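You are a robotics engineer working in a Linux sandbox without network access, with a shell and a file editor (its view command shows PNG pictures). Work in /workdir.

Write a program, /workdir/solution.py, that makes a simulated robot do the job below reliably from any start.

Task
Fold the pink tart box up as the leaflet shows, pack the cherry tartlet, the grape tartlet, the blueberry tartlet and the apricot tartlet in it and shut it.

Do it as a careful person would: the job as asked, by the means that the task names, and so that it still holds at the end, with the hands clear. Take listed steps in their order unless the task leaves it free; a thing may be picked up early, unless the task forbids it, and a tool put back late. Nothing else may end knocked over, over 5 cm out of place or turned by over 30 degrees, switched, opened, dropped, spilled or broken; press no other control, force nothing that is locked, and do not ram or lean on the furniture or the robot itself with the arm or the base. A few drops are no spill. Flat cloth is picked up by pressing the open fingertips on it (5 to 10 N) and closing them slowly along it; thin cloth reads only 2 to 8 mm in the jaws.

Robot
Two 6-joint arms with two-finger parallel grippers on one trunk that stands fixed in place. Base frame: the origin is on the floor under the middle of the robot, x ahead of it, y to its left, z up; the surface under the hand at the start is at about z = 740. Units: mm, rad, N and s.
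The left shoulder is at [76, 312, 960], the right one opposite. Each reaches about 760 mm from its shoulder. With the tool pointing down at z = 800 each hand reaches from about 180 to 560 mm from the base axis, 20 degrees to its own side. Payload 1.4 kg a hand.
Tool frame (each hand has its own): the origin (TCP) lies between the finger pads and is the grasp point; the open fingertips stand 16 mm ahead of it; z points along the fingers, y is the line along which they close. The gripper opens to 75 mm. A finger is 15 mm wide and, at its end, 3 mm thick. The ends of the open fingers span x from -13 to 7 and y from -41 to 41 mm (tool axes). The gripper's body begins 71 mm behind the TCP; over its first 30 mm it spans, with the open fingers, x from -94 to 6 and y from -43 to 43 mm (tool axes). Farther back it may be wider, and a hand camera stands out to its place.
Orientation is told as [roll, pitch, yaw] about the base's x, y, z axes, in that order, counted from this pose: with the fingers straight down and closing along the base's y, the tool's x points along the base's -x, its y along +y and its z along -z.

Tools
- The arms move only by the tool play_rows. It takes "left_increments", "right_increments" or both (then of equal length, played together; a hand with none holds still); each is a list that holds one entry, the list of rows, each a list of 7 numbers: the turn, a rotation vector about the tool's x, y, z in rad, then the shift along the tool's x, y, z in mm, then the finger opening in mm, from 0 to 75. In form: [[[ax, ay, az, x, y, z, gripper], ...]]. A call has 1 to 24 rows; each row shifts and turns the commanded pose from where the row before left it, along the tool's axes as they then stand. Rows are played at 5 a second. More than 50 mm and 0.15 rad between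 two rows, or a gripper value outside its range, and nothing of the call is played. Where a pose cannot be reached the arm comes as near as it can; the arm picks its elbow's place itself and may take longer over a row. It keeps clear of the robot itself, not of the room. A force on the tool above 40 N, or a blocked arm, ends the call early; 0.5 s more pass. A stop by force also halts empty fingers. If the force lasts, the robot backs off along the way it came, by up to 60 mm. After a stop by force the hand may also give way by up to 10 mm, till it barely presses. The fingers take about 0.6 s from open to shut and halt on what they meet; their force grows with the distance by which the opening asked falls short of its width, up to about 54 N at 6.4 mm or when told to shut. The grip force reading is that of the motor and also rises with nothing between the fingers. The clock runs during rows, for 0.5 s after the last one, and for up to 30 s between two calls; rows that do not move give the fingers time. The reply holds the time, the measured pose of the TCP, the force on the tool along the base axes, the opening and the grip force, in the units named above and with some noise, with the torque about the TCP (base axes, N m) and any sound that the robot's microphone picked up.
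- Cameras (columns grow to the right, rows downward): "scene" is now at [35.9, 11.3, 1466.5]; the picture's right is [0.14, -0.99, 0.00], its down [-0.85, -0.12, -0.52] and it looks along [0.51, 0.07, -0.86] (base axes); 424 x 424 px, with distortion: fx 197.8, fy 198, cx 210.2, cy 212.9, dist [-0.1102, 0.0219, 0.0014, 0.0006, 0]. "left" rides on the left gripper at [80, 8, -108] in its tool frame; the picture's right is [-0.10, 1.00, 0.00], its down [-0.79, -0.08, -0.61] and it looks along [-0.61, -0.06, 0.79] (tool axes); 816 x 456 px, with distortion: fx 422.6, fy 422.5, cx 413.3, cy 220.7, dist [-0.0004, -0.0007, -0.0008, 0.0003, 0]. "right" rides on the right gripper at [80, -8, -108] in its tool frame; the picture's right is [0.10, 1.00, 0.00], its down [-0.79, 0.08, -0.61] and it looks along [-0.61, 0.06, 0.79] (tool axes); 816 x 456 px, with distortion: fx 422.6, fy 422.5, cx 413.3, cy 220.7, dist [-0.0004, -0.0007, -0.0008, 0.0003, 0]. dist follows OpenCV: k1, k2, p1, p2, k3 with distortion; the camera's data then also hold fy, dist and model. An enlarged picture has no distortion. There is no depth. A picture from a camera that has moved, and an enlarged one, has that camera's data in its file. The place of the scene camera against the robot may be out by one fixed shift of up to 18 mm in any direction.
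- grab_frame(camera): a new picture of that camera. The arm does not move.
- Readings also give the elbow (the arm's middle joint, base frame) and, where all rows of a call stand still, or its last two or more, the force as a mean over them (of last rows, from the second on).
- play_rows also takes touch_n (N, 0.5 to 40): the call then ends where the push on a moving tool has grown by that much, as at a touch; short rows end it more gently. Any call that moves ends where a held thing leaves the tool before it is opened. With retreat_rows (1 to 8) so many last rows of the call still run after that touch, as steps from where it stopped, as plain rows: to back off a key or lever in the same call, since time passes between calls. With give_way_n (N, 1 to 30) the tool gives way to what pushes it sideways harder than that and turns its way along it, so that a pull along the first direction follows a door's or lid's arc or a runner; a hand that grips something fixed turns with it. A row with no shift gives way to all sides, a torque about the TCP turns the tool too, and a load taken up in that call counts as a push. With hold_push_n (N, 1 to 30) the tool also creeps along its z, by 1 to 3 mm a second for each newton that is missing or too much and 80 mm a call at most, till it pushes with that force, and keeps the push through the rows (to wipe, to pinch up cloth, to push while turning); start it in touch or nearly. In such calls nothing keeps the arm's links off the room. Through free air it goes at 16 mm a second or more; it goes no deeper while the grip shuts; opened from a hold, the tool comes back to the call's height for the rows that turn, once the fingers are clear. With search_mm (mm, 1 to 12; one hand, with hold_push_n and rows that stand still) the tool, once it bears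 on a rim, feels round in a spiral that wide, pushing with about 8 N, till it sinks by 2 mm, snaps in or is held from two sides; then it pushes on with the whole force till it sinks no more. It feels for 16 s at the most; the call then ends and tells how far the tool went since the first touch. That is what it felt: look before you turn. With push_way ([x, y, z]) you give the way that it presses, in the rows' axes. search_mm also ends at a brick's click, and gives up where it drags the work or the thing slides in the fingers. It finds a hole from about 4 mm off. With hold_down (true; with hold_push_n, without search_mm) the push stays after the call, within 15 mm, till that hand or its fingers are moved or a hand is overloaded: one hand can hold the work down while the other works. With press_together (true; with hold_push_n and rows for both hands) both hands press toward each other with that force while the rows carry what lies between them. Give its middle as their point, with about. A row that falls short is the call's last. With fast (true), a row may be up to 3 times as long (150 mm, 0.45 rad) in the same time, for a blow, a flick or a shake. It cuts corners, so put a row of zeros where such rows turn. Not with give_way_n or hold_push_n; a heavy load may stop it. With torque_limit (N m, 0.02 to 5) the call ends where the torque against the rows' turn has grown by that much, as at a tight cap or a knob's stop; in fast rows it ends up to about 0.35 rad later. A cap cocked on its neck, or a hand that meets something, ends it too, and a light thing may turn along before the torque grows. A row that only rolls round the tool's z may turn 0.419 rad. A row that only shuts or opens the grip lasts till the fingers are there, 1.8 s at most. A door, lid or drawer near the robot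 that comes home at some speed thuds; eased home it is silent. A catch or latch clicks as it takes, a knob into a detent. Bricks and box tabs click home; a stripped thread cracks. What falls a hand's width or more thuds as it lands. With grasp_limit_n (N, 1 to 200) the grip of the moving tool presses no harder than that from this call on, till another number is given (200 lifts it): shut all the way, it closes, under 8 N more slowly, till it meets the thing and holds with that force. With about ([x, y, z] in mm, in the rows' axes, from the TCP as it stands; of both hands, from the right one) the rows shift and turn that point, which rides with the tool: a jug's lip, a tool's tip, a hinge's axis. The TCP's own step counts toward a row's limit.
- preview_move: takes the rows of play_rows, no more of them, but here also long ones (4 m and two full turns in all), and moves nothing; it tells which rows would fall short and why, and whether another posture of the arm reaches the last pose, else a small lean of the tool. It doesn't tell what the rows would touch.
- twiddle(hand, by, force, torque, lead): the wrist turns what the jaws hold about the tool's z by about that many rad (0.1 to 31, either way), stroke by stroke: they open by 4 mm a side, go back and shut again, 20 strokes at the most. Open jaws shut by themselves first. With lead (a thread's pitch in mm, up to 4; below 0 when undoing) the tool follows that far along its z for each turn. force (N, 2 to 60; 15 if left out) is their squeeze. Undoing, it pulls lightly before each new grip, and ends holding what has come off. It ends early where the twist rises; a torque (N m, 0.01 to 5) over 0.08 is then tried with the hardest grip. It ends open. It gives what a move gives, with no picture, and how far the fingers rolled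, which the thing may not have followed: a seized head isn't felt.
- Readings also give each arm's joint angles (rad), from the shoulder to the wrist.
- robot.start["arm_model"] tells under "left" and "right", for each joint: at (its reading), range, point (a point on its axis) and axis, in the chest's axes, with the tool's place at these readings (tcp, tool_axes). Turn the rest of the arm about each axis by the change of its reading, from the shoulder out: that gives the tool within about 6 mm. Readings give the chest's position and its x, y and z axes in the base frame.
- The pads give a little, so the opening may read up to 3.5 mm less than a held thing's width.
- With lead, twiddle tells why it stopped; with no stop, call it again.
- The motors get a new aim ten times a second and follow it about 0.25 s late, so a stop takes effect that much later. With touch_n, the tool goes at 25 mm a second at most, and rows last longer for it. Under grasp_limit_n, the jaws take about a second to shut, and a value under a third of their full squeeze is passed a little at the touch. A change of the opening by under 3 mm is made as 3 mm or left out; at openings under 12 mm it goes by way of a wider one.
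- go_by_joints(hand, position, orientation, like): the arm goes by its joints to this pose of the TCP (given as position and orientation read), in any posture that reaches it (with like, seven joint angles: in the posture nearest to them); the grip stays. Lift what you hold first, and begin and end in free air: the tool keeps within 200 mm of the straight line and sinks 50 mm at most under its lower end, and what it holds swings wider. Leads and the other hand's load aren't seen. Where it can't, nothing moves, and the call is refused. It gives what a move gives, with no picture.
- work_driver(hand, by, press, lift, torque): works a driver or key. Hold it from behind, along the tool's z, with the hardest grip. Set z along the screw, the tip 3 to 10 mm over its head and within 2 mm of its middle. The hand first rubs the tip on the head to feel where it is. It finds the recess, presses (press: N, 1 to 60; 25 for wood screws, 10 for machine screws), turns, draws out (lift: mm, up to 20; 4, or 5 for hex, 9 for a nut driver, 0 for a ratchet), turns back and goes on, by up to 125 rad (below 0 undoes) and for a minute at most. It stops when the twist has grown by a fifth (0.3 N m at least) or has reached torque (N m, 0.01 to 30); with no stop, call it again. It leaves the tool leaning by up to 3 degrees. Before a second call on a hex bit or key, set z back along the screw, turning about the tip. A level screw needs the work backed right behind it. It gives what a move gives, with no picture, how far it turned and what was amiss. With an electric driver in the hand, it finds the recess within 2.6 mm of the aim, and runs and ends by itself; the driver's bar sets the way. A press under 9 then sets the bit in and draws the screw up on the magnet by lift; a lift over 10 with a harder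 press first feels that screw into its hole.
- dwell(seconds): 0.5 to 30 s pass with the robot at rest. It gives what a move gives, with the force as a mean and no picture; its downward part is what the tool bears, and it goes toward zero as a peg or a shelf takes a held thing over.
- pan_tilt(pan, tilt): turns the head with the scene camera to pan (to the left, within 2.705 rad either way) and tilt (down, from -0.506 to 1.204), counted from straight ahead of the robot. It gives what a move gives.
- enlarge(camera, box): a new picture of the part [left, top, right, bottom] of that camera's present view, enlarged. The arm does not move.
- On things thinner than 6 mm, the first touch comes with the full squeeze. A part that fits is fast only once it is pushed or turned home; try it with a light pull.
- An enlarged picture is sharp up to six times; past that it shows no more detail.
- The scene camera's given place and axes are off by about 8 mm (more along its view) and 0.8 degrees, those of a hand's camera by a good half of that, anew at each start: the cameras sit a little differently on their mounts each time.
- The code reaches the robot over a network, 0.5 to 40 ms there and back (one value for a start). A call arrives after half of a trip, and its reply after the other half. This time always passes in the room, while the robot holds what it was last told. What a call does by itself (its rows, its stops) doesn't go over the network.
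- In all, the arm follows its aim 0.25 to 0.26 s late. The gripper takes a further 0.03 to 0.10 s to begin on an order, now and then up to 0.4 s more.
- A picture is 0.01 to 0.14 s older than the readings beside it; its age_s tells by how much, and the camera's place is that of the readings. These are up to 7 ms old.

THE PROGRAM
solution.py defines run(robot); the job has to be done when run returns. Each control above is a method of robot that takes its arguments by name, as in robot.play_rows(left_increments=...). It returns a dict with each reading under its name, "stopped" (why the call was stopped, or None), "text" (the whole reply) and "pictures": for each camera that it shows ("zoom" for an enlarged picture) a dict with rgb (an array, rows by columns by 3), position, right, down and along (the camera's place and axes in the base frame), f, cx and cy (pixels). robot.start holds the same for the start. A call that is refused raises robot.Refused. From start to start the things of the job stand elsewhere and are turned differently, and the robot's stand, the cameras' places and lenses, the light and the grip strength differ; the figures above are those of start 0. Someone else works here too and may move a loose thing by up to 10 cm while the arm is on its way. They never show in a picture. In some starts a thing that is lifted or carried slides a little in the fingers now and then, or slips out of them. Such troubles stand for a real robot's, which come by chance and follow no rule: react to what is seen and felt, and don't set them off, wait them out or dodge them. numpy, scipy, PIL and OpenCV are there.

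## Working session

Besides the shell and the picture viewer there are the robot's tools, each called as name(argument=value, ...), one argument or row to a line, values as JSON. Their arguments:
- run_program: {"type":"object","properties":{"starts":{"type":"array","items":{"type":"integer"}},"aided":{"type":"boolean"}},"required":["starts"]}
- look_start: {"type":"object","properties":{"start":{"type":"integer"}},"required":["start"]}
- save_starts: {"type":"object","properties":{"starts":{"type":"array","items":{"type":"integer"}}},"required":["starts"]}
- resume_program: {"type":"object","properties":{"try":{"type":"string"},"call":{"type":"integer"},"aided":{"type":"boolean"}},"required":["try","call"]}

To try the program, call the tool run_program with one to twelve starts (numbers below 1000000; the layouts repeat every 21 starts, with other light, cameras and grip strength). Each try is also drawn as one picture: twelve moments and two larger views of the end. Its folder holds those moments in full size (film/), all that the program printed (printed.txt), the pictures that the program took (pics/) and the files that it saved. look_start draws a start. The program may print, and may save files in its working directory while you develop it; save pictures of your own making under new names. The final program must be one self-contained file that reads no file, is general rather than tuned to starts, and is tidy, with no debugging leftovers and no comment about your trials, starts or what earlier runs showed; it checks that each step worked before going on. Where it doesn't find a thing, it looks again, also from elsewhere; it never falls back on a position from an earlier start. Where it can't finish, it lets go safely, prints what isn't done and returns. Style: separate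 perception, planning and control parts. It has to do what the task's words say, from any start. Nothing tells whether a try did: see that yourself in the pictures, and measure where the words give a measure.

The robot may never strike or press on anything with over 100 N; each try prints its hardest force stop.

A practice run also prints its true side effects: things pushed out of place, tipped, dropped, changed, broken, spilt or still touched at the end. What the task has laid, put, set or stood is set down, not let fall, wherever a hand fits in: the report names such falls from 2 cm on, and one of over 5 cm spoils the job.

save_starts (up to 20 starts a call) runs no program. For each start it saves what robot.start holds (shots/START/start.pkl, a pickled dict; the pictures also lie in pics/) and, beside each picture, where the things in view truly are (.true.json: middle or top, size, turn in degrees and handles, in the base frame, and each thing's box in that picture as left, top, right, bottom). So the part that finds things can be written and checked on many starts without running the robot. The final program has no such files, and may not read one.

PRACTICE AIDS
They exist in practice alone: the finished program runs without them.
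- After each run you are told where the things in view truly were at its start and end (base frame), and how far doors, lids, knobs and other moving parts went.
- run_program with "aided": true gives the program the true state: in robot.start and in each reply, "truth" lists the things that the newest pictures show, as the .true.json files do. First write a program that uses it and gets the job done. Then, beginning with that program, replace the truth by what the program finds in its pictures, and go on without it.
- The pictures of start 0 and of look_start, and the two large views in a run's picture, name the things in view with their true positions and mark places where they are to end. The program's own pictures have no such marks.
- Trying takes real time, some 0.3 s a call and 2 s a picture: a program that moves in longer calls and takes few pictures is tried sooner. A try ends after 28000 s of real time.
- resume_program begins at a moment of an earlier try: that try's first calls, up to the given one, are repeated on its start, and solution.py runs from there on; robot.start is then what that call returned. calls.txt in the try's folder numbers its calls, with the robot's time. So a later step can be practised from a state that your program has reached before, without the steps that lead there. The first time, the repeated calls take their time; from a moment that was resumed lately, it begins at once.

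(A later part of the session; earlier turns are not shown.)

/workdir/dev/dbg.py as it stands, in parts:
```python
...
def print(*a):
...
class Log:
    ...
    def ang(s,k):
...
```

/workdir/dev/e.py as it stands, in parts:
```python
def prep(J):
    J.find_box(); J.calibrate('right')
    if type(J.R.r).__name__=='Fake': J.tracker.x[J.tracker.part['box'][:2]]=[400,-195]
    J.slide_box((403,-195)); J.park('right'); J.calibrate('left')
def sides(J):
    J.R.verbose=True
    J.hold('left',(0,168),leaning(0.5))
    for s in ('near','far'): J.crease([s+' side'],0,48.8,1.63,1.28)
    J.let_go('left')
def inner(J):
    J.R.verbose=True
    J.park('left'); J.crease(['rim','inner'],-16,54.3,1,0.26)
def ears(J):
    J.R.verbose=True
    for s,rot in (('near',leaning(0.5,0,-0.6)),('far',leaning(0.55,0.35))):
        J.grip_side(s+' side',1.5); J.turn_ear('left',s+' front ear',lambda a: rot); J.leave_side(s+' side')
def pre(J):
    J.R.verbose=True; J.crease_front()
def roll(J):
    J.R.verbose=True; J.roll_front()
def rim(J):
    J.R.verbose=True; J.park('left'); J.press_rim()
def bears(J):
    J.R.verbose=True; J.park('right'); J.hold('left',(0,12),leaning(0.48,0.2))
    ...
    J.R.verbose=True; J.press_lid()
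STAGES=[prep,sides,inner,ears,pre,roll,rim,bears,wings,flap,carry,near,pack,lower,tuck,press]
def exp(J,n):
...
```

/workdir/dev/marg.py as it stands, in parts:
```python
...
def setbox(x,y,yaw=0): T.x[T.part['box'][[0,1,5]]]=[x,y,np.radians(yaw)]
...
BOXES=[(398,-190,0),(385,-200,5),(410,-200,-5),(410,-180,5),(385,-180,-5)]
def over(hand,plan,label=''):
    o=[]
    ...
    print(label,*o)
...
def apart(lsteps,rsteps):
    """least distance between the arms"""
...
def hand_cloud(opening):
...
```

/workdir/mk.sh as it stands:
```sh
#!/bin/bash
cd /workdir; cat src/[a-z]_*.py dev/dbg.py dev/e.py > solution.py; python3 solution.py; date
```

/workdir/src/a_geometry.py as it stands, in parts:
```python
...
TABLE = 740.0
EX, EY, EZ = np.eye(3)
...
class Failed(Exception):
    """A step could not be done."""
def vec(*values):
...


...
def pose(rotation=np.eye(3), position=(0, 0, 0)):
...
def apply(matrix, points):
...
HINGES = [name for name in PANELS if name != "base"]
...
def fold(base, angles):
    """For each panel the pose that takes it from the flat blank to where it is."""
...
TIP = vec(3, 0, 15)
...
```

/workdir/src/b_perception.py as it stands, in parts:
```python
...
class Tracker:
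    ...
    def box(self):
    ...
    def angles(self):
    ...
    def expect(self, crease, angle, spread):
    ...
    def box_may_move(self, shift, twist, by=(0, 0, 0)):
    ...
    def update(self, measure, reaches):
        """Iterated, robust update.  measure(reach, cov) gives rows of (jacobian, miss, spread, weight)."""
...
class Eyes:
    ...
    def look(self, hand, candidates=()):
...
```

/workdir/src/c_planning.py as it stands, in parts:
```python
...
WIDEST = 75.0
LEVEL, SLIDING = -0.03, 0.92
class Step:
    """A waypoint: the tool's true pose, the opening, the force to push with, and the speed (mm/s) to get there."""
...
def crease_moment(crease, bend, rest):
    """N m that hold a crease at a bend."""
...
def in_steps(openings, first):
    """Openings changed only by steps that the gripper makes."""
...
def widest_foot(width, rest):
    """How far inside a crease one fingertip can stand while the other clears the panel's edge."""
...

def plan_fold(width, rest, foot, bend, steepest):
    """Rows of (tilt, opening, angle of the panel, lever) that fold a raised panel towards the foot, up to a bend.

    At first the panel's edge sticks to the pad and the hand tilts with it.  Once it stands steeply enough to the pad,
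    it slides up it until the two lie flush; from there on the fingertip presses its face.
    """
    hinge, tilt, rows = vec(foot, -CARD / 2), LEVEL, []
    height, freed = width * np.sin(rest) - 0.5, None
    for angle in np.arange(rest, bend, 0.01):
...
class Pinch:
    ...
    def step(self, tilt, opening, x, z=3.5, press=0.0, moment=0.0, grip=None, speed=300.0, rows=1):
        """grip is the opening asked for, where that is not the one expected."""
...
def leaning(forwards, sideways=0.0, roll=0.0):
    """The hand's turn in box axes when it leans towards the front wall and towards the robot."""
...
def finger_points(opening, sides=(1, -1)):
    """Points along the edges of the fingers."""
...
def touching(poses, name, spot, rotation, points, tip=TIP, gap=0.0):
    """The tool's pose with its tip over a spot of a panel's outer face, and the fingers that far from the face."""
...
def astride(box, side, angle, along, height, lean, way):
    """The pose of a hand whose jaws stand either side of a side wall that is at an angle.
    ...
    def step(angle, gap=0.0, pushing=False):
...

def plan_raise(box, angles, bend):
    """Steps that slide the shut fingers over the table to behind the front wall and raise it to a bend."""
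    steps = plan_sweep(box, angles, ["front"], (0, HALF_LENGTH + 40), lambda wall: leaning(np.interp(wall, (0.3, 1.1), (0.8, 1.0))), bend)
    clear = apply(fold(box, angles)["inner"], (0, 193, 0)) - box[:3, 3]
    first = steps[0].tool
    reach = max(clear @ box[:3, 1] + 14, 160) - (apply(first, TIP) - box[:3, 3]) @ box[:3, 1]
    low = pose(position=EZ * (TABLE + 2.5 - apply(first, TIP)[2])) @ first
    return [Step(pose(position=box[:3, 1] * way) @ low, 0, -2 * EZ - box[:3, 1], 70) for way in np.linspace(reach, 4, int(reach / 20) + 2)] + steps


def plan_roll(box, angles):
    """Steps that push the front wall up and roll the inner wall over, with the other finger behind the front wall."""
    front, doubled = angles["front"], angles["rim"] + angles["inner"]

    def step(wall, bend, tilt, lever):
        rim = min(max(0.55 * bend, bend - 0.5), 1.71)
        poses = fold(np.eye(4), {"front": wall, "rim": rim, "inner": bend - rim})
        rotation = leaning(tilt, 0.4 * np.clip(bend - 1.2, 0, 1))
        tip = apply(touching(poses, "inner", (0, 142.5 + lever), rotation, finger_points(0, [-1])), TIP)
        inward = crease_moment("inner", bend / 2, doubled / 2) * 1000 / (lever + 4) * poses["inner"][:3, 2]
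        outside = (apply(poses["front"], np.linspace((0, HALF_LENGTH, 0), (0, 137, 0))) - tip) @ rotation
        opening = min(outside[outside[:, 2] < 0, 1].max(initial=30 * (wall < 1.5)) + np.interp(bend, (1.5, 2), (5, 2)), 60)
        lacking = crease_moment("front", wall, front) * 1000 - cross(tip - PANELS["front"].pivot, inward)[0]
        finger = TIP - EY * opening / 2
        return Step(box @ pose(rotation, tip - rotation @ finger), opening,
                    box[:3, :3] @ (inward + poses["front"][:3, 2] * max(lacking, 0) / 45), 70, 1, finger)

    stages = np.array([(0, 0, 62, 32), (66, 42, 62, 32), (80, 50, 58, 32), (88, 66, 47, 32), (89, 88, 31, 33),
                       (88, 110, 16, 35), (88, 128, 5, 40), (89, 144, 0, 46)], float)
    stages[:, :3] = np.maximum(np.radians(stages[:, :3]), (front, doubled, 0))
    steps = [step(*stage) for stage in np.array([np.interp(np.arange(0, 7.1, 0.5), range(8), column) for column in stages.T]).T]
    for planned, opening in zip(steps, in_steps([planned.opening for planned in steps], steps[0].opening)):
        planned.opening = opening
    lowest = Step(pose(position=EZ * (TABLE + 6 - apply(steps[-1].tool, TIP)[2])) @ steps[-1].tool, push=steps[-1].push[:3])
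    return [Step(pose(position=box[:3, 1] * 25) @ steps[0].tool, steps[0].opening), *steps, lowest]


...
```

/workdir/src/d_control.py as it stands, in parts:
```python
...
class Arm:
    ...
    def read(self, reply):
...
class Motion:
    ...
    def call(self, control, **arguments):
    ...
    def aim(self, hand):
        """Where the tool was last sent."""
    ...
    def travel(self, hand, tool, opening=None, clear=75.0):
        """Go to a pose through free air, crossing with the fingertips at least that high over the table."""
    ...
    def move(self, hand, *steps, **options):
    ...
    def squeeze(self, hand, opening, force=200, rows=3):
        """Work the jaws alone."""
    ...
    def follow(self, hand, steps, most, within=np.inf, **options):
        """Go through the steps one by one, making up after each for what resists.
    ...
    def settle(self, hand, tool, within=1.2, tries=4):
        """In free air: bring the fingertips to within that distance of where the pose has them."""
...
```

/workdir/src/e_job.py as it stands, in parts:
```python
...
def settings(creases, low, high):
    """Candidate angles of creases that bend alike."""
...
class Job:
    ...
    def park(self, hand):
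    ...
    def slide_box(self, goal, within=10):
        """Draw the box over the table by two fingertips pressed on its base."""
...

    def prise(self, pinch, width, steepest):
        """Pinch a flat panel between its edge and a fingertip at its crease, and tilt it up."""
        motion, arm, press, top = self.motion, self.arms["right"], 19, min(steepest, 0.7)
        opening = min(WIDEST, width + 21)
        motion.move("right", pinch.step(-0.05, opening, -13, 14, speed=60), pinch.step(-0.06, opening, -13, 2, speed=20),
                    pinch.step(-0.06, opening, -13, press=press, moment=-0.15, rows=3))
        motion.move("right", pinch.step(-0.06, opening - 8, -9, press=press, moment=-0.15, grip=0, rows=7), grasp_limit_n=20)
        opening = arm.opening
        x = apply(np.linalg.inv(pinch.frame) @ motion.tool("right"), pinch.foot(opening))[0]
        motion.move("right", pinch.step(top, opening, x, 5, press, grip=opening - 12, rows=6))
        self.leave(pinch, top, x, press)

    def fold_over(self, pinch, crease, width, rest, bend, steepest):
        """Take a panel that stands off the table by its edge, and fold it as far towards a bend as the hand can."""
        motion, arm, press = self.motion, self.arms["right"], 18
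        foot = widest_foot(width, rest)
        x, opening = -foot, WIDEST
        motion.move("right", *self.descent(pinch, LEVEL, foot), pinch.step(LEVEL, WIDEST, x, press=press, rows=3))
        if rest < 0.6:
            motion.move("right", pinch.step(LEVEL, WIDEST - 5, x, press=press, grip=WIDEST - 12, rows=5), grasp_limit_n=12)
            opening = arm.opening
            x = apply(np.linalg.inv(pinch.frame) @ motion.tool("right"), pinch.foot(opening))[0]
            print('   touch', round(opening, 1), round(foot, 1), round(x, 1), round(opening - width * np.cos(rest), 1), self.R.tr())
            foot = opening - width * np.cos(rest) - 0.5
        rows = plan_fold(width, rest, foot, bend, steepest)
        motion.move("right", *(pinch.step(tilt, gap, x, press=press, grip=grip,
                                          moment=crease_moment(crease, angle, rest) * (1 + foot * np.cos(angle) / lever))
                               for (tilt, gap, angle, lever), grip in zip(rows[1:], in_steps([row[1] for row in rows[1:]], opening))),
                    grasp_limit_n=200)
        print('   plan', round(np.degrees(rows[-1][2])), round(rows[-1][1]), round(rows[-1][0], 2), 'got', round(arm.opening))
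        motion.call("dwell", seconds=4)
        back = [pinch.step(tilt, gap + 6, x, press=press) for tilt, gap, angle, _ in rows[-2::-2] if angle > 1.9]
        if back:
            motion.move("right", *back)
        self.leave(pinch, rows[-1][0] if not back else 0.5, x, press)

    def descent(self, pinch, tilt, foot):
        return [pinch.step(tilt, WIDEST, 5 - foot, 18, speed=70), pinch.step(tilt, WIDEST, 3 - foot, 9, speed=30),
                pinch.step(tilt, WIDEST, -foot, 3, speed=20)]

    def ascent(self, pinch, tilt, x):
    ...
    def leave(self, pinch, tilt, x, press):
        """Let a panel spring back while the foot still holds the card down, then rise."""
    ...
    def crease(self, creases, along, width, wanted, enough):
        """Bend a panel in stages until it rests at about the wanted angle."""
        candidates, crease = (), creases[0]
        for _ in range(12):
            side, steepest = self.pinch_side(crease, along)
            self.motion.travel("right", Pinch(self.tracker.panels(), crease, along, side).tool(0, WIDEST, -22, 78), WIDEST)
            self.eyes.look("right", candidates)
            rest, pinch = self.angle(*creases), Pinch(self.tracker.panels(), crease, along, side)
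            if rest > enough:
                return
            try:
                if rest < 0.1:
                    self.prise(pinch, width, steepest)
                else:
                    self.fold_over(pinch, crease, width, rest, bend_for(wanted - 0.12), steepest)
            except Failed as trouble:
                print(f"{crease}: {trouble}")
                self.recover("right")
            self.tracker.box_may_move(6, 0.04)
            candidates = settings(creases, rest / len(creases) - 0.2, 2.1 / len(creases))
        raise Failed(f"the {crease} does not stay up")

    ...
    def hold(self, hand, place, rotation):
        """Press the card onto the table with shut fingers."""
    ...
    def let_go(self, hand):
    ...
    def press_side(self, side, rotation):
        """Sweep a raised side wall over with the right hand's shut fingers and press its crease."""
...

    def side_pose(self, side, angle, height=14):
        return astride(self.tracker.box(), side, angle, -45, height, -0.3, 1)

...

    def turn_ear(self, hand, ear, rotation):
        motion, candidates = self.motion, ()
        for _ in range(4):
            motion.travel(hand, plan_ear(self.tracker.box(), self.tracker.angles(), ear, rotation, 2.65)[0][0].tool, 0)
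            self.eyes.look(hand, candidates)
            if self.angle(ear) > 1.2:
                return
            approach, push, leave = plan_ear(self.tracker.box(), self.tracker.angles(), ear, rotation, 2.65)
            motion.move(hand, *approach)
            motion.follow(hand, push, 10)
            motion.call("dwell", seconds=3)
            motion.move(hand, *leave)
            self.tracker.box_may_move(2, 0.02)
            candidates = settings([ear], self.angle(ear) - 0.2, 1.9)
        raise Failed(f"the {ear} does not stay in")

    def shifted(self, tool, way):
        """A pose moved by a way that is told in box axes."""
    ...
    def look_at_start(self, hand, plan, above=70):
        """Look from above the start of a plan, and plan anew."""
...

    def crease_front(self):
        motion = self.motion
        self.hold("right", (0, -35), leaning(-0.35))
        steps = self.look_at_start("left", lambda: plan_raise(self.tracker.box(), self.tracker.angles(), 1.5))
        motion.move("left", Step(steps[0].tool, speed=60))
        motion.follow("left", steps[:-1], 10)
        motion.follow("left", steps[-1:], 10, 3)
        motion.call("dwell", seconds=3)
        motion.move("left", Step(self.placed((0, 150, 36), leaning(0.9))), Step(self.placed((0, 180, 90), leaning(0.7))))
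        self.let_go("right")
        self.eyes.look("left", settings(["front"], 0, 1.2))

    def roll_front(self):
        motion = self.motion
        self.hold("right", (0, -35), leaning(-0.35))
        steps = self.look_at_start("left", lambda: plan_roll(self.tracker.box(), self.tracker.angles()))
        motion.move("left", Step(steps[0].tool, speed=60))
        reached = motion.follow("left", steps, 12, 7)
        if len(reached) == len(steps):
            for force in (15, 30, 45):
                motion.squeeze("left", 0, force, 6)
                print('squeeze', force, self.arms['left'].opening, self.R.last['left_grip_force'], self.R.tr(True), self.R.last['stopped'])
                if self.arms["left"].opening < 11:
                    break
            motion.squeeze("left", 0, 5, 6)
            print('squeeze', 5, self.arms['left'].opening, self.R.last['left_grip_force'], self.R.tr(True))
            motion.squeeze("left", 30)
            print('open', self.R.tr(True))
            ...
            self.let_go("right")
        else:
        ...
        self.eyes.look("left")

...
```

```bash
cd /workdir && awk '/prep \|/{f=1} /== CP.* sides/{print; exit} f' runs/064_start1/out.txt | cut -c1-130 | sed 's/fold_over/fo/' | head -48
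```

```text
== CP 38 t=57 prep | (424,-193,2)y0 
#40 hold l[1 171 3] e[1 3 -0] F[-4 4 20] g0/38 | 
  look#42 r 0.88 105 err(-7,-2,-0) 
#43 prise r[-71 0 4][-140 0 1] e[-2 0 1] F[5 0 14] g70/0 | 
#44 prise r[-88 -0 3][-132 -0 1] e[-6 -0 0] F[-1 0 13] g44/12 | (424,-193,1)y0 NS=1 
#45 prise r[-85 0 6][-118 0 31] e[3 0 -0] F[-3 1 20] g42/19 | NS=40 
#46 leave r[-90 -0 72][-165 -1 72] e[0 -0 2] F[3 1 -0] g75/0 | (424,-193,2)y0 NS=12 
  look#48 r 0.85 105 err(-8,-3,-1) NS=13/12 score
#49 fo r[-60 1 2][-135 1 0] e[-1 1 -1] F[-3 0 16] g75/0 | (424,-193,1)y0 
#50 fo r[-61 1 2][-130 1 1] e[-2 1 -1] F[-3 3 17] g69/9 | NS=14 
   touch 69.2 22.6 -20.6 21.6 
#51 fo r[-63 1 3][-109 1 40] e[-2 1 0] F[-2 1 17] g59/0 | NS=19 
   plan 67 59 0.66 got 59
#53 leave r[-65 -0 73][-139 -0 73] e[-1 -0 3] F[4 0 -1] g75/0 | (424,-193,2)y0 
  look#55 r 0.87 104 err(-7,-3,-1) NS=19/19 score
#56 fo r[-59 -0 2][-134 -0 1] e[-1 -0 -1] F[-2 0 16] g75/0 | (424,-193,1)y0 
#57 fo r[-61 -0 2][-128 -1 1] e[-2 -1 -1] F[-2 2 17] g68/8 | NS=20 
   touch 67.7 24.0 -20.9 21.7 
#58 fo r[-65 -0 4][-107 -0 38] e[-3 -0 0] F[-3 1 18] g55/0 | (425,-193,1)y0 NS=63 
   plan 75 56 0.67 got 55
#60 leave r[-64 -2 72][-139 -1 73] e[-0 -2 2] F[4 1 -1] g75/0 | (425,-193,2)y0 NS=33 
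  look#62 r 0.89 107 err(-8,-3,-1) NS=33/33 score
#63 fo r[-53 1 2][-128 0 1] e[-1 1 -1] F[-2 1 14] g75/1 | (425,-193,1)y0 
#64 fo r[-57 1 2][-121 0 1] e[-2 1 -1] F[-0 2 19] g64/6 | NS=36 
   touch 64.1 28.8 -24.2 23.2 
#65 fo r[-69 2 4][-79 2 12] e[-10 2 0] F[2 1 14] g13/0 | NS=119 
   plan 142 15 0.58 got 13
#67 fo r[-69 1 3][-93 2 24] e[-11 1 0] F[-6 -0 17] g32/0 | NS=99 
#68 leave r[-60 0 73][-135 0 72] e[0 0 3] F[4 1 -0] g75/0 | (425,-193,2)y0 NS=65 
  look#70 r 0.88 108 err(-8,-3,-1) NS=65/65 score
#71 fo r[-34 1 2][-109 1 0] e[-1 1 -1] F[-1 1 15] g75/1 | (425,-193,1)y0 
#72 fo r[-46 1 4][-68 1 15] e[-12 1 2] F[3 2 15] g24/3 | NS=136 NFE=-4 NBE=-4 
   plan 161 24 0.38 got 24
#74 fo r[-45 1 4][-89 1 32] e[-11 1 2] F[3 1 16] g52/0 | NS=94 NFE=-1 NBE=-1 
#75 leave r[-35 1 70][-110 1 70] e[1 1 0] F[4 2 -1] g75/0 | (425,-193,2)y0 NS=78 
  look#77 r 0.86 79 err(-8,-2,-1) NS=78/78 score
  look#79 r 0.88 90 err(-8,-1,-1) 
#80 prise r[72 5 1][141 5 -2] e[3 5 -2] F[-4 0 16] g69/0 | 
#81 prise r[80 5 1][131 5 -2] e[2 5 -2] F[3 2 17] g51/19 | (425,-194,1)y0 
#82 prise r[82 4 3][111 4 27] e[-3 4 -6] F[5 1 7] g38/0 | (424,-194,2)y0 FS=2 
#83 leave r[94 4 71][168 4 75] e[10 4 3] F[-7 -3 1] g75/0 | 
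  look#85 r 0.89 89 err(-6,-1,-1) FS=3/2 score
#86 prise r[70 4 2][139 4 -2] e[1 4 -2] F[-8 -1 18] g70/0 | 
#87 prise r[84 4 1][130 4 -2] e[3 4 -2] F[3 2 18] g46/14 | (425,-194,2)y0 FS=3 
#88 prise r[83 4 6][115 4 33] e[-3 4 -0] F[4 2 10] g42/16 | (425,-194,1)y0 FS=45 
#89 leave r[90 0 70][165 1 71] e[3 1 0] F[-8 -2 -0] g75/0 | (425,-194,2)y0 FS=18 
  look#91 r 0.81 81 err(-6,-1,-0) FS=18/18 score
#92 fo r[58 4 1][133 4 -1] e[-0 4 -3] F[5 1 17] g75/0 | (425,-194,1)y0 
```

```bash
cd /workdir && grep -l "roll" runs/0[3-5]*/out.txt | head -20; for r in 044 047 048; do f=$(ls runs/${r}_*/out.txt); echo $r; grep -E "roll_front|squeeze" $f | tail -9 | cut -c1-140 | sed 's/roll_front/rf/'; done
```

```text
runs/031_start12/out.txt
runs/034_start12/out.txt
runs/035_start12/out.txt
runs/036_start12/out.txt
runs/037_start12/out.txt
runs/039_start12/out.txt
runs/040_start12/out.txt
runs/041_start12/out.txt
runs/042_start12/out.txt
runs/043_start12/out.txt
runs/048_start12/out.txt
runs/049_start12/out.txt
044
047
048
#266 rf l[1 54 54][1 95 37] e[1 4 1] F[-3 5 5] g45/1 | rim=68 
#267 rf l[-1 51 48][-2 90 36] e[-2 -0 0] F[-3 5 4] g40/1 | FS=88 FFE=94 rim=79 inner=27 
#268 rf l[-2 53 43][-1 89 37] e[-2 0 2] F[-4 7 5] g37/1 | FS=89 rim=86 
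#269 rf l[-1 55 39][-1 89 36] e[-1 0 3] F[-4 7 5] g34/1 | FFE=93 rim=93 
#270 rf l[-1 59 37][-1 89 36] e[-1 0 7] F[-5 8 6] g30/2 | FS=90 FFE=92 rim=98 inner=29 
#271 rf l[-1 65 36][-1 89 36] e[-1 2 10] F[-5 10 8] g25/3 | FFE=91 inner=39 
#272 rf l[0 65 29][0 90 29] e[0 2 3] F[-1 1 10] g25/4 | inner=48 
#274 rf l[1 70 28][0 89 28] e[-0 -1 -1] F[-2 2 4] g18/39 | 
FAILED a move was cut short (stopped in row 1 (left hand): the held thing left the tool; the commanded pose is now the measured one) ['exp:1
```

```bash
cd /workdir && for s in 4 9; do echo "#### $s"; awk '/bears \|/{f=1} /== CP.* carry/{print; exit} f' runs/064_start$s/out.txt | grep -vE "^#.*\| $" | cut -c1-112 | sed 's/fold_over/fo/; s/ e\[[^]]*\]//' | grep -v "leave\|carry_lid" | head -64; done
```

```text
#### 4
== CP 320 t=549 bears | (386,-217,1)y-1 NS=72 FS=69 NFE=88 FFE=88 NBE=86 FBE=86 front=50 rim=24 inner=7 
#321 let_go l[-2 7 77] F[1 -1 -2] g0/44 | (386,-217,2)y-1 
  look#323 r 0.85 55 err(0,-0,-1) 
#325 prise r[-75 -230 4][-121 -230 2] F[0 -0 15] g46/16 | (384,-217,2)y-2 
#326 prise r[-80 -232 5][-109 -232 28] F[-4 1 18] g37/7 | (385,-217,2)y-2 NW=42 
  look#329 r 0.95 63 err(-0,-1,0) NW=16/15 score
#330 fo r[-48 -230 4][-122 -230 2] F[-2 -1 18] g75/0 | (385,-217,2)y-1 
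   touch 67.8 30.4 -28.4 28.1 
#332 fo r[-54 -232 5][-93 -232 38] F[-4 0 19] g51/0 | (386,-217,2)y-1 NW=25 
   plan 82 52 0.69 got 51
  look#336 r 0.94 61 err(0,-3,0) NW=25/25 score
#337 fo r[-45 -230 4][-120 -230 2] F[-3 0 16] g75/0 | (387,-217,2)y-1 
#338 fo r[-47 -230 4][-114 -230 2] F[-4 -1 19] g67/7 | (386,-217,2)y-1 NW=27 
   touch 67.2 32.5 -29.8 29.8 
#339 fo r[-62 -231 20][-77 -232 31] F[1 -1 20] g18/17 | (394,-215,2)y2 NW=74 
   plan 153 16 0.55 got 18
#341 fo r[-46 -235 5][-76 -235 29] F[1 0 16] g39/0 | (400,-215,2)y3 NW=55 
  look#344 r 0.78 45 err(-1,-2,0) NW=38/38 score
#346 fo r[-47 -233 5][-63 -233 11] F[2 -2 16] g18/0 | NW=154 
   plan 162 18 0.37 got 18
#348 fo r[-46 -233 5][-78 -233 26] F[-2 2 15] g39/0 | NW=106 
  look#351 r 0.90 37 err(0,-3,-0) NW=89/89 score
#353 fo r[-35 -233 5][-58 -233 10] F[2 -1 15] g24/0 | (398,-216,2)y3 NW=165 
   plan 168 25 0.21 got 24
#355 fo r[-35 -233 5][-79 -233 27] F[2 -2 15] g50/0 | NW=106 
  look#358 r 0.73 44 err(0,-2,-0) NW=97/98 score
  look#360 r 0.72 46 err(0,-3,-0) 
#362 prise r[74 -234 3][121 -234 0] F[0 -0 17] g47/17 | (400,-216,2)y3 
#363 prise r[74 -233 5][101 -233 26] F[3 -2 10] g35/0 | FW=5 
  look#366 r 0.70 44 err(2,-3,-0) FW=5/5 score
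#368 prise r[75 -233 3][120 -233 0] F[1 -1 18] g45/16 | (402,-216,2)y4 
#369 prise r[77 -233 5][103 -233 26] F[4 -1 9] g34/0 | (401,-216,2)y4 
  look#372 r 0.73 47 err(2,-4,0) FW=5/5 score
#374 prise r[80 -233 3][120 -233 0] F[-3 1 18] g39/16 | (402,-216,2)y4 FW=7 
#375 prise r[79 -232 5][108 -232 29] F[4 -0 11] g37/17 | FW=44 
  look#378 r 0.68 44 err(1,-3,-0) FW=17/17 score
#380 fo r[51 -235 3][116 -234 2] F[4 -1 15] g65/7 | FW=18 
   touch 64.6 30.6 -25.9 25.2 
#381 fo r[54 -234 3][84 -234 38] F[2 -1 15] g45/0 | (401,-216,2)y3 FW=20 
   plan 94 45 0.84 got 45
  look#385 r 0.80 48 err(0,-4,0) FW=20/20 score
#387 fo r[51 -232 3][115 -232 2] F[1 0 16] g64/7 | (400,-215,2)y3 FW=21 
   touch 64.3 31.1 -26.2 25.4 
#388 fo r[54 -232 3][84 -232 37] F[0 -0 16] g44/0 | (397,-214,2)y1 
   plan 98 44 0.84 got 44
  look#392 r 0.81 48 err(1,-4,0) FW=20/20 score
#394 fo r[51 -233 3][115 -233 2] F[5 -2 15] g65/7 | (396,-213,2)y1 
   touch 64.6 31.1 -26.3 25.7 
#395 fo r[54 -233 3][81 -233 35] F[2 0 14] g42/0 | (392,-212,2)y-2 FW=23 
   plan 98 43 0.85 got 42
  look#399 r 0.79 45 err(1,-4,-0) FW=23/23 score
#401 fo r[50 -233 3][114 -233 2] F[4 -0 16] g65/8 | (392,-211,2)y-2 FW=24 
   touch 64.6 31.9 -27.1 26.6 
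#402 fo r[56 -235 5][65 -235 13] F[3 -0 7] g12/0 | (386,-209,2)y-5 
   plan 154 12 0.74 got 12
#404 fo r[55 -234 5][82 -234 36] F[2 -1 7] g41/0 | (385,-209,2)y-5 
  look#407 r 0.80 45 err(1,-4,0) FW=23/22 score
#409 fo r[50 -233 3][114 -232 2] F[4 -1 14] g64/6 | FW=24 
   touch 63.7 31.9 -26.6 25.7 
#410 fo r[56 -234 5][64 -233 12] F[3 -2 6] g11/0 | (379,-205,2)y-9 FW=25 
   plan 154 12 0.74 got 11
  look#415 r 0.87 48 err(1,-4,-0) FW=21/21 score
#417 fo r[51 -233 4][115 -233 2] F[3 -0 15] g64/8 | (379,-204,2)y-9 FW=22 
   touch 64.0 31.4 -26.0 25.4 
#### 9
== CP 263 t=435 bears | (407,-218,1)y-2 NS=74 FS=70 NFE=86 FFE=89 NBE=84 FBE=84 front=44 rim=24 inner=14 
#264 let_go l[-1 8 79] F[4 -5 -1] g0/38 | (406,-218,2)y-2 
  look#266 r 0.43 26 err(1,5,-0) 
#268 prise r[-76 -233 2][-121 -233 -0] F[2 -1 15] g44/14 | (404,-218,2)y-2 
#269 prise r[-80 -233 2][-110 -233 25] F[-4 1 17] g37/13 | NW=40 
  look#272 r 0.58 36 err(2,5,-1) NW=15/14 score
   touch 69.8 30.2 -28.4 29.8 
#275 fo r[-52 -233 2][-94 -232 35] F[-5 0 19] g54/0 | NW=66 
   plan 79 54 0.64 got 54
  look#279 r 0.84 51 err(2,0,0) NW=36/35 score
#281 fo r[-47 -235 3][-64 -234 11] F[3 -1 16] g18/0 | NW=147 
   plan 160 18 0.39 got 18
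#283 fo r[-48 -236 3][-80 -236 24] F[1 1 15] g39/0 | NW=104 
  look#286 r 0.92 34 err(3,2,-0) NW=85/85 score
#288 fo r[-33 -234 3][-55 -234 8] F[1 -2 15] g23/0 | (402,-218,2)y-2 NW=169 
   plan 168 25 0.21 got 23
#290 fo r[-33 -235 3][-80 -235 23] F[1 -1 16] g51/0 | NW=106 
  look#293 r 0.65 51 err(4,-1,-1) NW=98/99 score
  look#295 r 0.80 51 err(2,-1,-1) 
#297 prise r[73 -234 3][121 -234 0] F[-4 1 18] g48/16 | (405,-219,2)y-2 
#298 prise r[74 -232 4][101 -232 26] F[4 -1 7] g35/0 | FW=14 
  look#301 r 0.75 49 err(2,-0,-0) FW=14/14 score
#303 fo r[48 -233 3][116 -232 2] F[0 0 15] g68/10 | FW=15 
   touch 68.0 30.0 -29.3 27.9 
#304 fo r[47 -232 2][77 -232 36] F[2 1 13] g45/0 | (397,-215,2)y-5 FW=27 
   plan 93 48 0.84 got 45
  look#308 r 0.93 54 err(0,-0,0) FW=27/27 score
   touch 65.2 33.1 -29.2 28.5 
#311 fo r[61 -232 21][74 -232 30] F[-1 1 4] g15/14 | (384,-213,2)y-6 FW=87 
far wing: a move was cut short (stopped in row 16 (right hand): the held thing left the tool; the commanded pose
#312 get_clear r[59 -232 98][88 -232 119] F[0 -0 -2] g35/0 | (383,-213,2)y-8 FW=44 
  look#315 r 0.84 47 err(1,-0,0) FW=44/44 score
#317 fo r[42 -231 3][59 -231 9] F[-3 -0 17] g18/6 | FW=154 
   plan 166 18 0.3 got 18
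#319 fo r[39 -232 3][79 -232 26] F[0 -0 12] g46/0 | (381,-213,2)y-8 FW=95 
  look#322 r 0.92 36 err(-3,1,1) FW=89/89 score
== CP 322 t=560 wings | (381,-213,2)y-8 NS=74 FS=70 NFE=86 FFE=89 FBE=83 front=44 rim=24 inner=14 FW=89 
  look#324 r 0.66 71 err(-1,1,0) 
#326 prise r[-23 -293 3][-23 -344 -0] F[-0 0 18] g51/15 | (380,-217,2)y-8 
#327 prise r[-22 -299 4][-23 -329 28] F[0 -3 18] g38/5 | (381,-215,2)y-8 flap=45 
  look#330 r 0.68 67 err(-1,1,1) flap=20/20 score
   touch 67.3 30.9 -28.8 28.3 
#333 fo r[-23 -286 9][-24 -306 35] F[1 0 3] g34/3 | (383,-200,2)y-8 flap=72 
flap: a move was cut short (stopped in row 12 (right hand): the held thing left the tool; the commanded pose is 
#334 get_clear r[-18 -280 79][-20 -314 121] F[-0 -0 -1] g54/0 | (383,-199,2)y-8 flap=41 
  look#337 r 0.62 63 err(0,0,0) flap=41/41 score
#339 fo r[-24 -261 3][-24 -293 22] F[1 -0 23] g37/0 | (383,-200,2)y-8 flap=113 
   plan 115 38 0.54 got 37
#341 fo r[-23 -261 4][-23 -302 26] F[0 -0 14] g46/0 | flap=98 
  look#344 r 0.64 69 err(1,-0,0) flap=64/64 score
== CP 344 t=605 flap | (383,-199,2)y-8 FS=70 NFE=86 FFE=88 FBE=83 front=44 rim=24 inner=14 flap=64 NW=99 
#346 hold l[-12 15 4] F[-2 1 17] g0/38 | (383,-199,1)y-8 
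  look#348 r 0.73 37 err(1,-0,0) 
#370 retrace r[81 -175 138] F[6 -0 1] g3/10 | lid=7 
  look#373 r 0.41 40 err(-1,1,-1) back=33/33 score
== CP 373 t=643 carry | (385,-200,1)y-7 NS=74 FS=70 NFE=86 FFE=88 NBE=84 front=44 rim=24 inner=14 back=33 FW=89 
```

```bash
cd /workdir && python3 - <<'E'
p='src/c_planning.py'; s=open(p).read()
a=s.index('def plan_raise'); b=s.index('def plan_roll')
s=s[:a]+'''def plan_raise(box, angles, bend):
    """Steps in which the shut fingers come in under the inner wall's end and lift the front wall by it; the card curls a little."""
    rest, steps = angles["front"], []
    for share in np.linspace(0, 1, 12):
        wall, curl = rest + 0.08 + share * (bend - rest - 0.08), min(0.04 + 0.6 * share, 0.2)
        poses = fold(box, {"front": wall, "rim": angles["rim"] + curl, "inner": angles["inner"] + curl})
        tool = touching(poses, "inner", (-45, 175 + 4 * share), box[:3, :3] @ leaning(1.0), finger_points(0))
        tool[2, 3] += max(TABLE + 7 - apply(tool, TIP)[2], 0)
        steps.append(Step(tool, 0, crease_moment("front", wall, rest) * 1000 / 95 * poses["front"][:3, 2], 70))
    return [Step(pose(position=box[:3, 1] * 45) @ steps[0].tool, 0), *steps]


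'''+s[b:]
s=s.replace("(88, 110, 16, 35), (88, 128, 5, 40), (89, 144, 0, 46)], float)","(88, 110, 16, 36), (88, 130, 5, 40), (89, 154, 0, 41)], float)")
s=s.replace('''    lowest = Step(pose(position=EZ * (TABLE + 6 - apply(steps[-1].tool, TIP)[2])) @ steps[-1].tool, push=steps[-1].push[:3])
''','').replace("steps[0].opening), *steps, lowest]","steps[0].opening), *steps]")
s=s.replace('''def plan_fold(''','''def plan_tilt(width, rest, foot, steepest):
    """Rows of (tilt, opening) of a hand that lifts a low panel whose edge sticks to the pad."""
    tilts = np.linspace(LEVEL, steepest, 5)[1:]
    slants = np.arcsin(np.minimum((width * np.sin(rest) + foot * np.sin(tilts) - 2 * tilts) / width, 1))
    return [(tilt, foot * np.cos(tilt) + width * np.cos(slant)) for tilt, slant in zip(tilts, slants) if slant < 1.25]


def plan_fold(''')
open(p,'w').write(s)

p='src/e_job.py'; s=open(p).read()
a=s.index('    def prise('); b=s.index('    def descent')
s=s[:a]+'''    def prise(self, pinch, width, steepest):
        """Pinch a flat panel between its edge and a fingertip at its crease, and tilt it up."""
        motion, arm, press, top = self.motion, self.arms["right"], 19, min(steepest, 0.75)
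        opening = min(WIDEST, width + 20)
        motion.move("right", pinch.step(-0.05, opening, -13, 14, speed=60), pinch.step(-0.06, opening, -13, 2, speed=20),
                    pinch.step(-0.06, opening, -13, press=press, moment=-0.3, rows=3))
        motion.move("right", pinch.step(-0.06, opening - 8, -9, press=press, moment=-0.3, grip=0, rows=7), grasp_limit_n=20)
        opening, x = arm.opening, self.foot_at(pinch)
        motion.move("right", pinch.step(top, opening, x, 5, press + 3, grip=opening - 12, rows=6))
        self.leave(pinch, top, x, press)

    def foot_at(self, pinch):
        return apply(np.linalg.inv(pinch.frame) @ self.motion.tool("right"), pinch.foot(self.arms["right"].opening))[0]

    def tilt_up(self, pinch, width, rest, steepest):
        """Take a low panel lightly by its edge and tilt it up, while the jaws follow it."""
        motion, press, foot = self.motion, 19, widest_foot(width, rest)
        motion.move("right", *self.descent(pinch, LEVEL, foot), pinch.step(LEVEL, WIDEST, -foot, press=press, rows=3))
        motion.move("right", pinch.step(LEVEL, WIDEST - 5, -foot, press=press, grip=WIDEST - 22, rows=6), grasp_limit_n=9)
        x = self.foot_at(pinch)
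        for tilt, gap in plan_tilt(width, rest, self.arms["right"].opening - width * np.cos(rest), steepest):
            motion.move("right", pinch.step(tilt, gap, x, press=press + 5 * tilt, grip=gap - 8, rows=5))
        motion.call("dwell", seconds=2)
        self.leave(pinch, tilt, x, press)

    def fold_over(self, pinch, crease, width, rest, bend, steepest):
        """Take a panel that stands well off the table, and fold it as far towards a bend as the hand can."""
        motion, press, foot = self.motion, 18, widest_foot(width, rest)
        motion.move("right", *self.descent(pinch, LEVEL, foot), pinch.step(LEVEL, WIDEST, -foot, press=press, rows=3))
        rows = plan_fold(width, rest, foot, bend, steepest)
        motion.move("right", *(pinch.step(tilt, gap, -foot, press=press, grip=grip,
                                          moment=crease_moment(crease, angle, rest) * (1 + foot * np.cos(angle) / lever))
                               for (tilt, gap, angle, lever), grip in zip(rows[1:], in_steps([row[1] for row in rows[1:]], WIDEST))),
                    grasp_limit_n=200)
        motion.call("dwell", seconds=4)
        back = [pinch.step(tilt, gap + 6, -foot, press=press) for tilt, gap, angle, _ in rows[-2::-2] if angle > 1.9]
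        if back:
            motion.move("right", *back)
        self.leave(pinch, rows[-1][0] if not back else 0.5, -foot, press)

'''+s[b:]
s=s.replace('''                    self.prise(pinch, width, steepest)
                else:
''','''                    self.prise(pinch, width, steepest)
                elif rest < 0.75:
                    self.tilt_up(pinch, width, rest, steepest)
                else:
''')
a=s.index('    def side_pose('); b=s.index('    def turn_ear')
s=s[:a]+'''    def side_pose(self, side, angle, along, height=14):
        return astride(self.tracker.box(), side, angle, along, height, -0.3, 1)

    def grip_side(self, side, angle, along):
        """Take a side wall between the right hand's jaws and hold it at an angle."""
        self.motion.travel("right", self.side_pose(side, angle, along, 75), 50)
        self.motion.move("right", Step(self.side_pose(side, angle, along), speed=70))
        self.motion.settle("right", self.side_pose(side, angle, along), 2)
        self.motion.squeeze("right", 0, 30, 7)
        self.tracker.expect(side, angle, 0.05)
        self.tracker.box_may_move(3, 0.03)

    def leave_side(self):
        tool = self.motion.aim("right")
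        self.motion.move("right", Step(tool, rows=2))
        self.motion.squeeze("right", 40)
        self.motion.move("right", Step(pose(position=EZ * 70) @ tool))

'''+s[b:]
a=s.index('    def crease_front('); b=s.index('    def roll_front')
s=s[:a]+'''    def raise_front(self):
        """The right hand lifts the box by a side wall, so that the left one gets under the inner wall's end."""
        motion = self.motion
        self.grip_side("near side", np.pi / 2, 0)
        steps = self.look_at_start("left", lambda: plan_raise(self.tracker.box(), self.tracker.angles(), 1.5))
        low = motion.aim("right")
        motion.move("left", Step(steps[0].tool, speed=60))
        motion.settle("left", steps[0].tool, 2)
        motion.move("right", Step(pose(position=EZ * 42) @ low, speed=60))
        motion.follow("left", steps[1:2], 10, 2.5)
        motion.move("right", Step(low, speed=60), Step(low, push=-12 * EZ, rows=3))
        motion.follow("left", steps[2:-1], 10)
        motion.follow("left", steps[-1:], 10, 3)
        motion.call("dwell", seconds=3)
        tool = motion.aim("left")
        motion.move("left", Step(self.shifted(tool, vec(0, 50, -10))), Step(self.shifted(tool, vec(20, 130, -10))))
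        self.leave_side()
        self.eyes.look("left", settings(["front"], 0, 1.2))

'''+s[b:]
s=s.replace("for force in (15, 30, 45):","for force in (12, 22, 35, 50):")
open(p,'w').write(s)

p='dev/e.py'; s=open(p).read()
a=s.index('def sides'); b=s.index('def roll')
s=s[:a]+'''def sides(J):
    J.R.verbose=True
    J.hold('left',(0,168),leaning(0.5))
    for s in ('near','far'): J.crease([s+' side'],0,48.8,1.63,1.1)
    J.let_go('left')
def sides2(J):
    J.R.verbose=True
    J.park('right'); J.hold('left',(0,60),leaning(0.55,0.2))
    for s,rot in (('near',leaning(-0.15,0.2,-1.2)),('far',leaning(-0.2))):
        for _ in range(3):
            if J.angle(s+' side')<1.5: J.press_side(s+' side',rot)
    J.let_go('left'); J.park('left')
def ears(J):
    J.R.verbose=True
    for s,rot in (('far',leaning(0.55,0.35)),('near',leaning(0.5,0,-0.6))):
        J.grip_side(s+' side',1.5,-45); J.turn_ear('left',s+' front ear',lambda a: rot); J.leave_side(); J.tracker.expect(s+' side',1.55,0.06)
def pre(J):
    J.R.verbose=True; J.raise_front()
'''+s[b:]
s=s.replace("STAGES=[prep,sides,inner,ears","STAGES=[prep,sides,sides2,ears")
s=s.replace("def roll(J):\n    J.R.verbose=True; J.roll_front()","def roll(J):\n    J.R.verbose=True; J.roll_front()\n    if J.R.ang('inner')<70: raise Failed('roll')")
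open(p,'w').write(s)
E
./mk.sh; cat > tmp/m.py <<'E'
exec(open('/workdir/dev/marg.py').read())
BOXES[:]=[(398,-190,0),(385,-215,5),(425,-215,-5),(425,-180,5),(380,-180,-5)]
A=dict.fromkeys(HINGES,0.); A.update({k:1.571 for k in HINGES if 'side' in k or 'front ear' in k})
over('left',lambda: plan_raise(T.box(),A,1.5),'raise')
over('right',lambda: [Step(J.side_pose('near side',1.571,0),0,-12*EZ),Step(J.side_pose('near side',1.571,0,75),0)],'grip')
over('left',lambda: plan_roll(T.box(),dict(A,front=0.8,rim=.1,inner=.1)),'roll')
setbox(398,-190); S=plan_raise(T.box(),A,1.5); Bi=np.linalg.inv(T.box())
print([tuple(apply(Bi@s.tool,TIP).round().astype(int).tolist()) for s in S]); print(apart(S[-2:],[Step(J.side_pose('near side',1.571,0),0)]))
print('lowest',min(apply(s.tool,hand_cloud(0))[:,2].min() for s in S)-740)
S=plan_roll(T.box(),dict(A,front=0.8,rim=.1,inner=.1)); print([(*apply(Bi@s.tool,s.point)[1:].round().astype(int).tolist(),round(s.opening)) for s in S])
for w,r in ((41.3,.25),(41.3,.6),(48.8,.25),(48.8,.72)): print(np.round(plan_tilt(w,r,widest_foot(w,r),.84),2).tolist())
E
python3 tmp/m.py;  python3 dev/dry.py 5 2>&1 | tail -1
```

```text
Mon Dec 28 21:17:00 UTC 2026
raise 0.61j4x252 0.73j4x211 0.58j4x294 0.65j4x251 0.57j4x250
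grip 0.44j5x251 0.62j2x246 0.42j5x266 0.53j5x282 0.27j5x219
roll 0.57j4x249 0.57j3x230 far 0.61j4x269 0.52j4x238
[(-45, 222, 7), (-45, 177, 7), (-45, 175, 18), (-45, 169, 36), (-45, 160, 51), (-45, 153, 61), (-45, 145, 69), (-45, 136, 77), (-45, 126, 83), (-45, 115, 87), (-45, 103, 91), (-45, 91, 92), (-45, 79, 93)]
(56, 9, 3)
lowest 5.547699013843044
[(178, 52, 35), (145, 67, 35), (123, 80, 35), (98, 84, 35), (86, 84, 35), (73, 82, 47), (64, 77, 51), (56, 72, 54), (52, 65, 54), (49, 58, 51), (47, 51, 51), (46, 43, 47), (47, 35, 44), (48, 27, 44), (53, 20, 37), (60, 14, 31)]
[[0.19, 67.88], [0.4, 63.08], [0.62, 56.12], [0.84, 47.43]]
[[0.19, 63.77], [0.4, 51.97]]
[[0.19, 68.56], [0.4, 65.39], [0.62, 60.97], [0.84, 55.63]]
[[0.19, 62.96], [0.4, 50.63]]
5 FAILED roll [41, 1975, 2031, 2004] STAGES[k](J); J.stage=k+1; mark(J,STAGES[k].__name__)
```

```bash
cd /workdir && python3 - <<'E'
p='dev/e.py'; s=open(p).read()
s=s.replace("if J.R.ang('inner')<70:","if J.R.ang('inner')<70 and type(J.R.r).__name__!='Fake':")
s=s.replace("J.slide_box((403,-195)); J.park('right')","J.slide_box((397,-188)); J.park('right')").replace("=[400,-195]","=[397,-188]")
s=s.replace("def pre(J):\n    J.R.verbose=True; J.raise_front()","def pre(J):\n    J.R.verbose=True; J.raise_front()")
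s=s.replace("J.let_go('left'); J.park('left')\ndef ears(J):\n    J.R.verbose=True\n","J.let_go('left'); J.park('left')\ndef ears(J):\n    J.R.verbose=True; J.slide_box((397,-188),22)\n")
open(p,'w').write(s)
E
./mk.sh; python3 dev/dry.py 5 2>&1 | tail -1; head -12 runs/064_start0/out.txt | cut -c1-120
```

```text
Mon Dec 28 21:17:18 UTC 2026
5 ok 890 s
  look#5 h 0.94 342 err(-1,-9,0) 
  look#6 h 0.90 259 err(-1,-10,0) 
  look#8 r 0.93 190 err(-6,-5,-0) 
  look#10 r 0.92 123 err(-9,-6,-0) 
  look#12 r 0.93 113 err(-11,-7,-0) 
  look#15 r 0.94 83 err(-11,-7,-0) 
  look#21 h 0.95 353 err(-11,-7,-0) 
  look#22 h 0.90 250 err(-11,-7,-0) 
  look#28 h 0.92 341 err(-11,-7,0) 
  look#29 h 0.86 239 err(-11,-7,0) 
  look#35 h 0.96 356 err(-10,-6,0) 
  look#36 h 0.88 245 err(-11,-7,0) 
```

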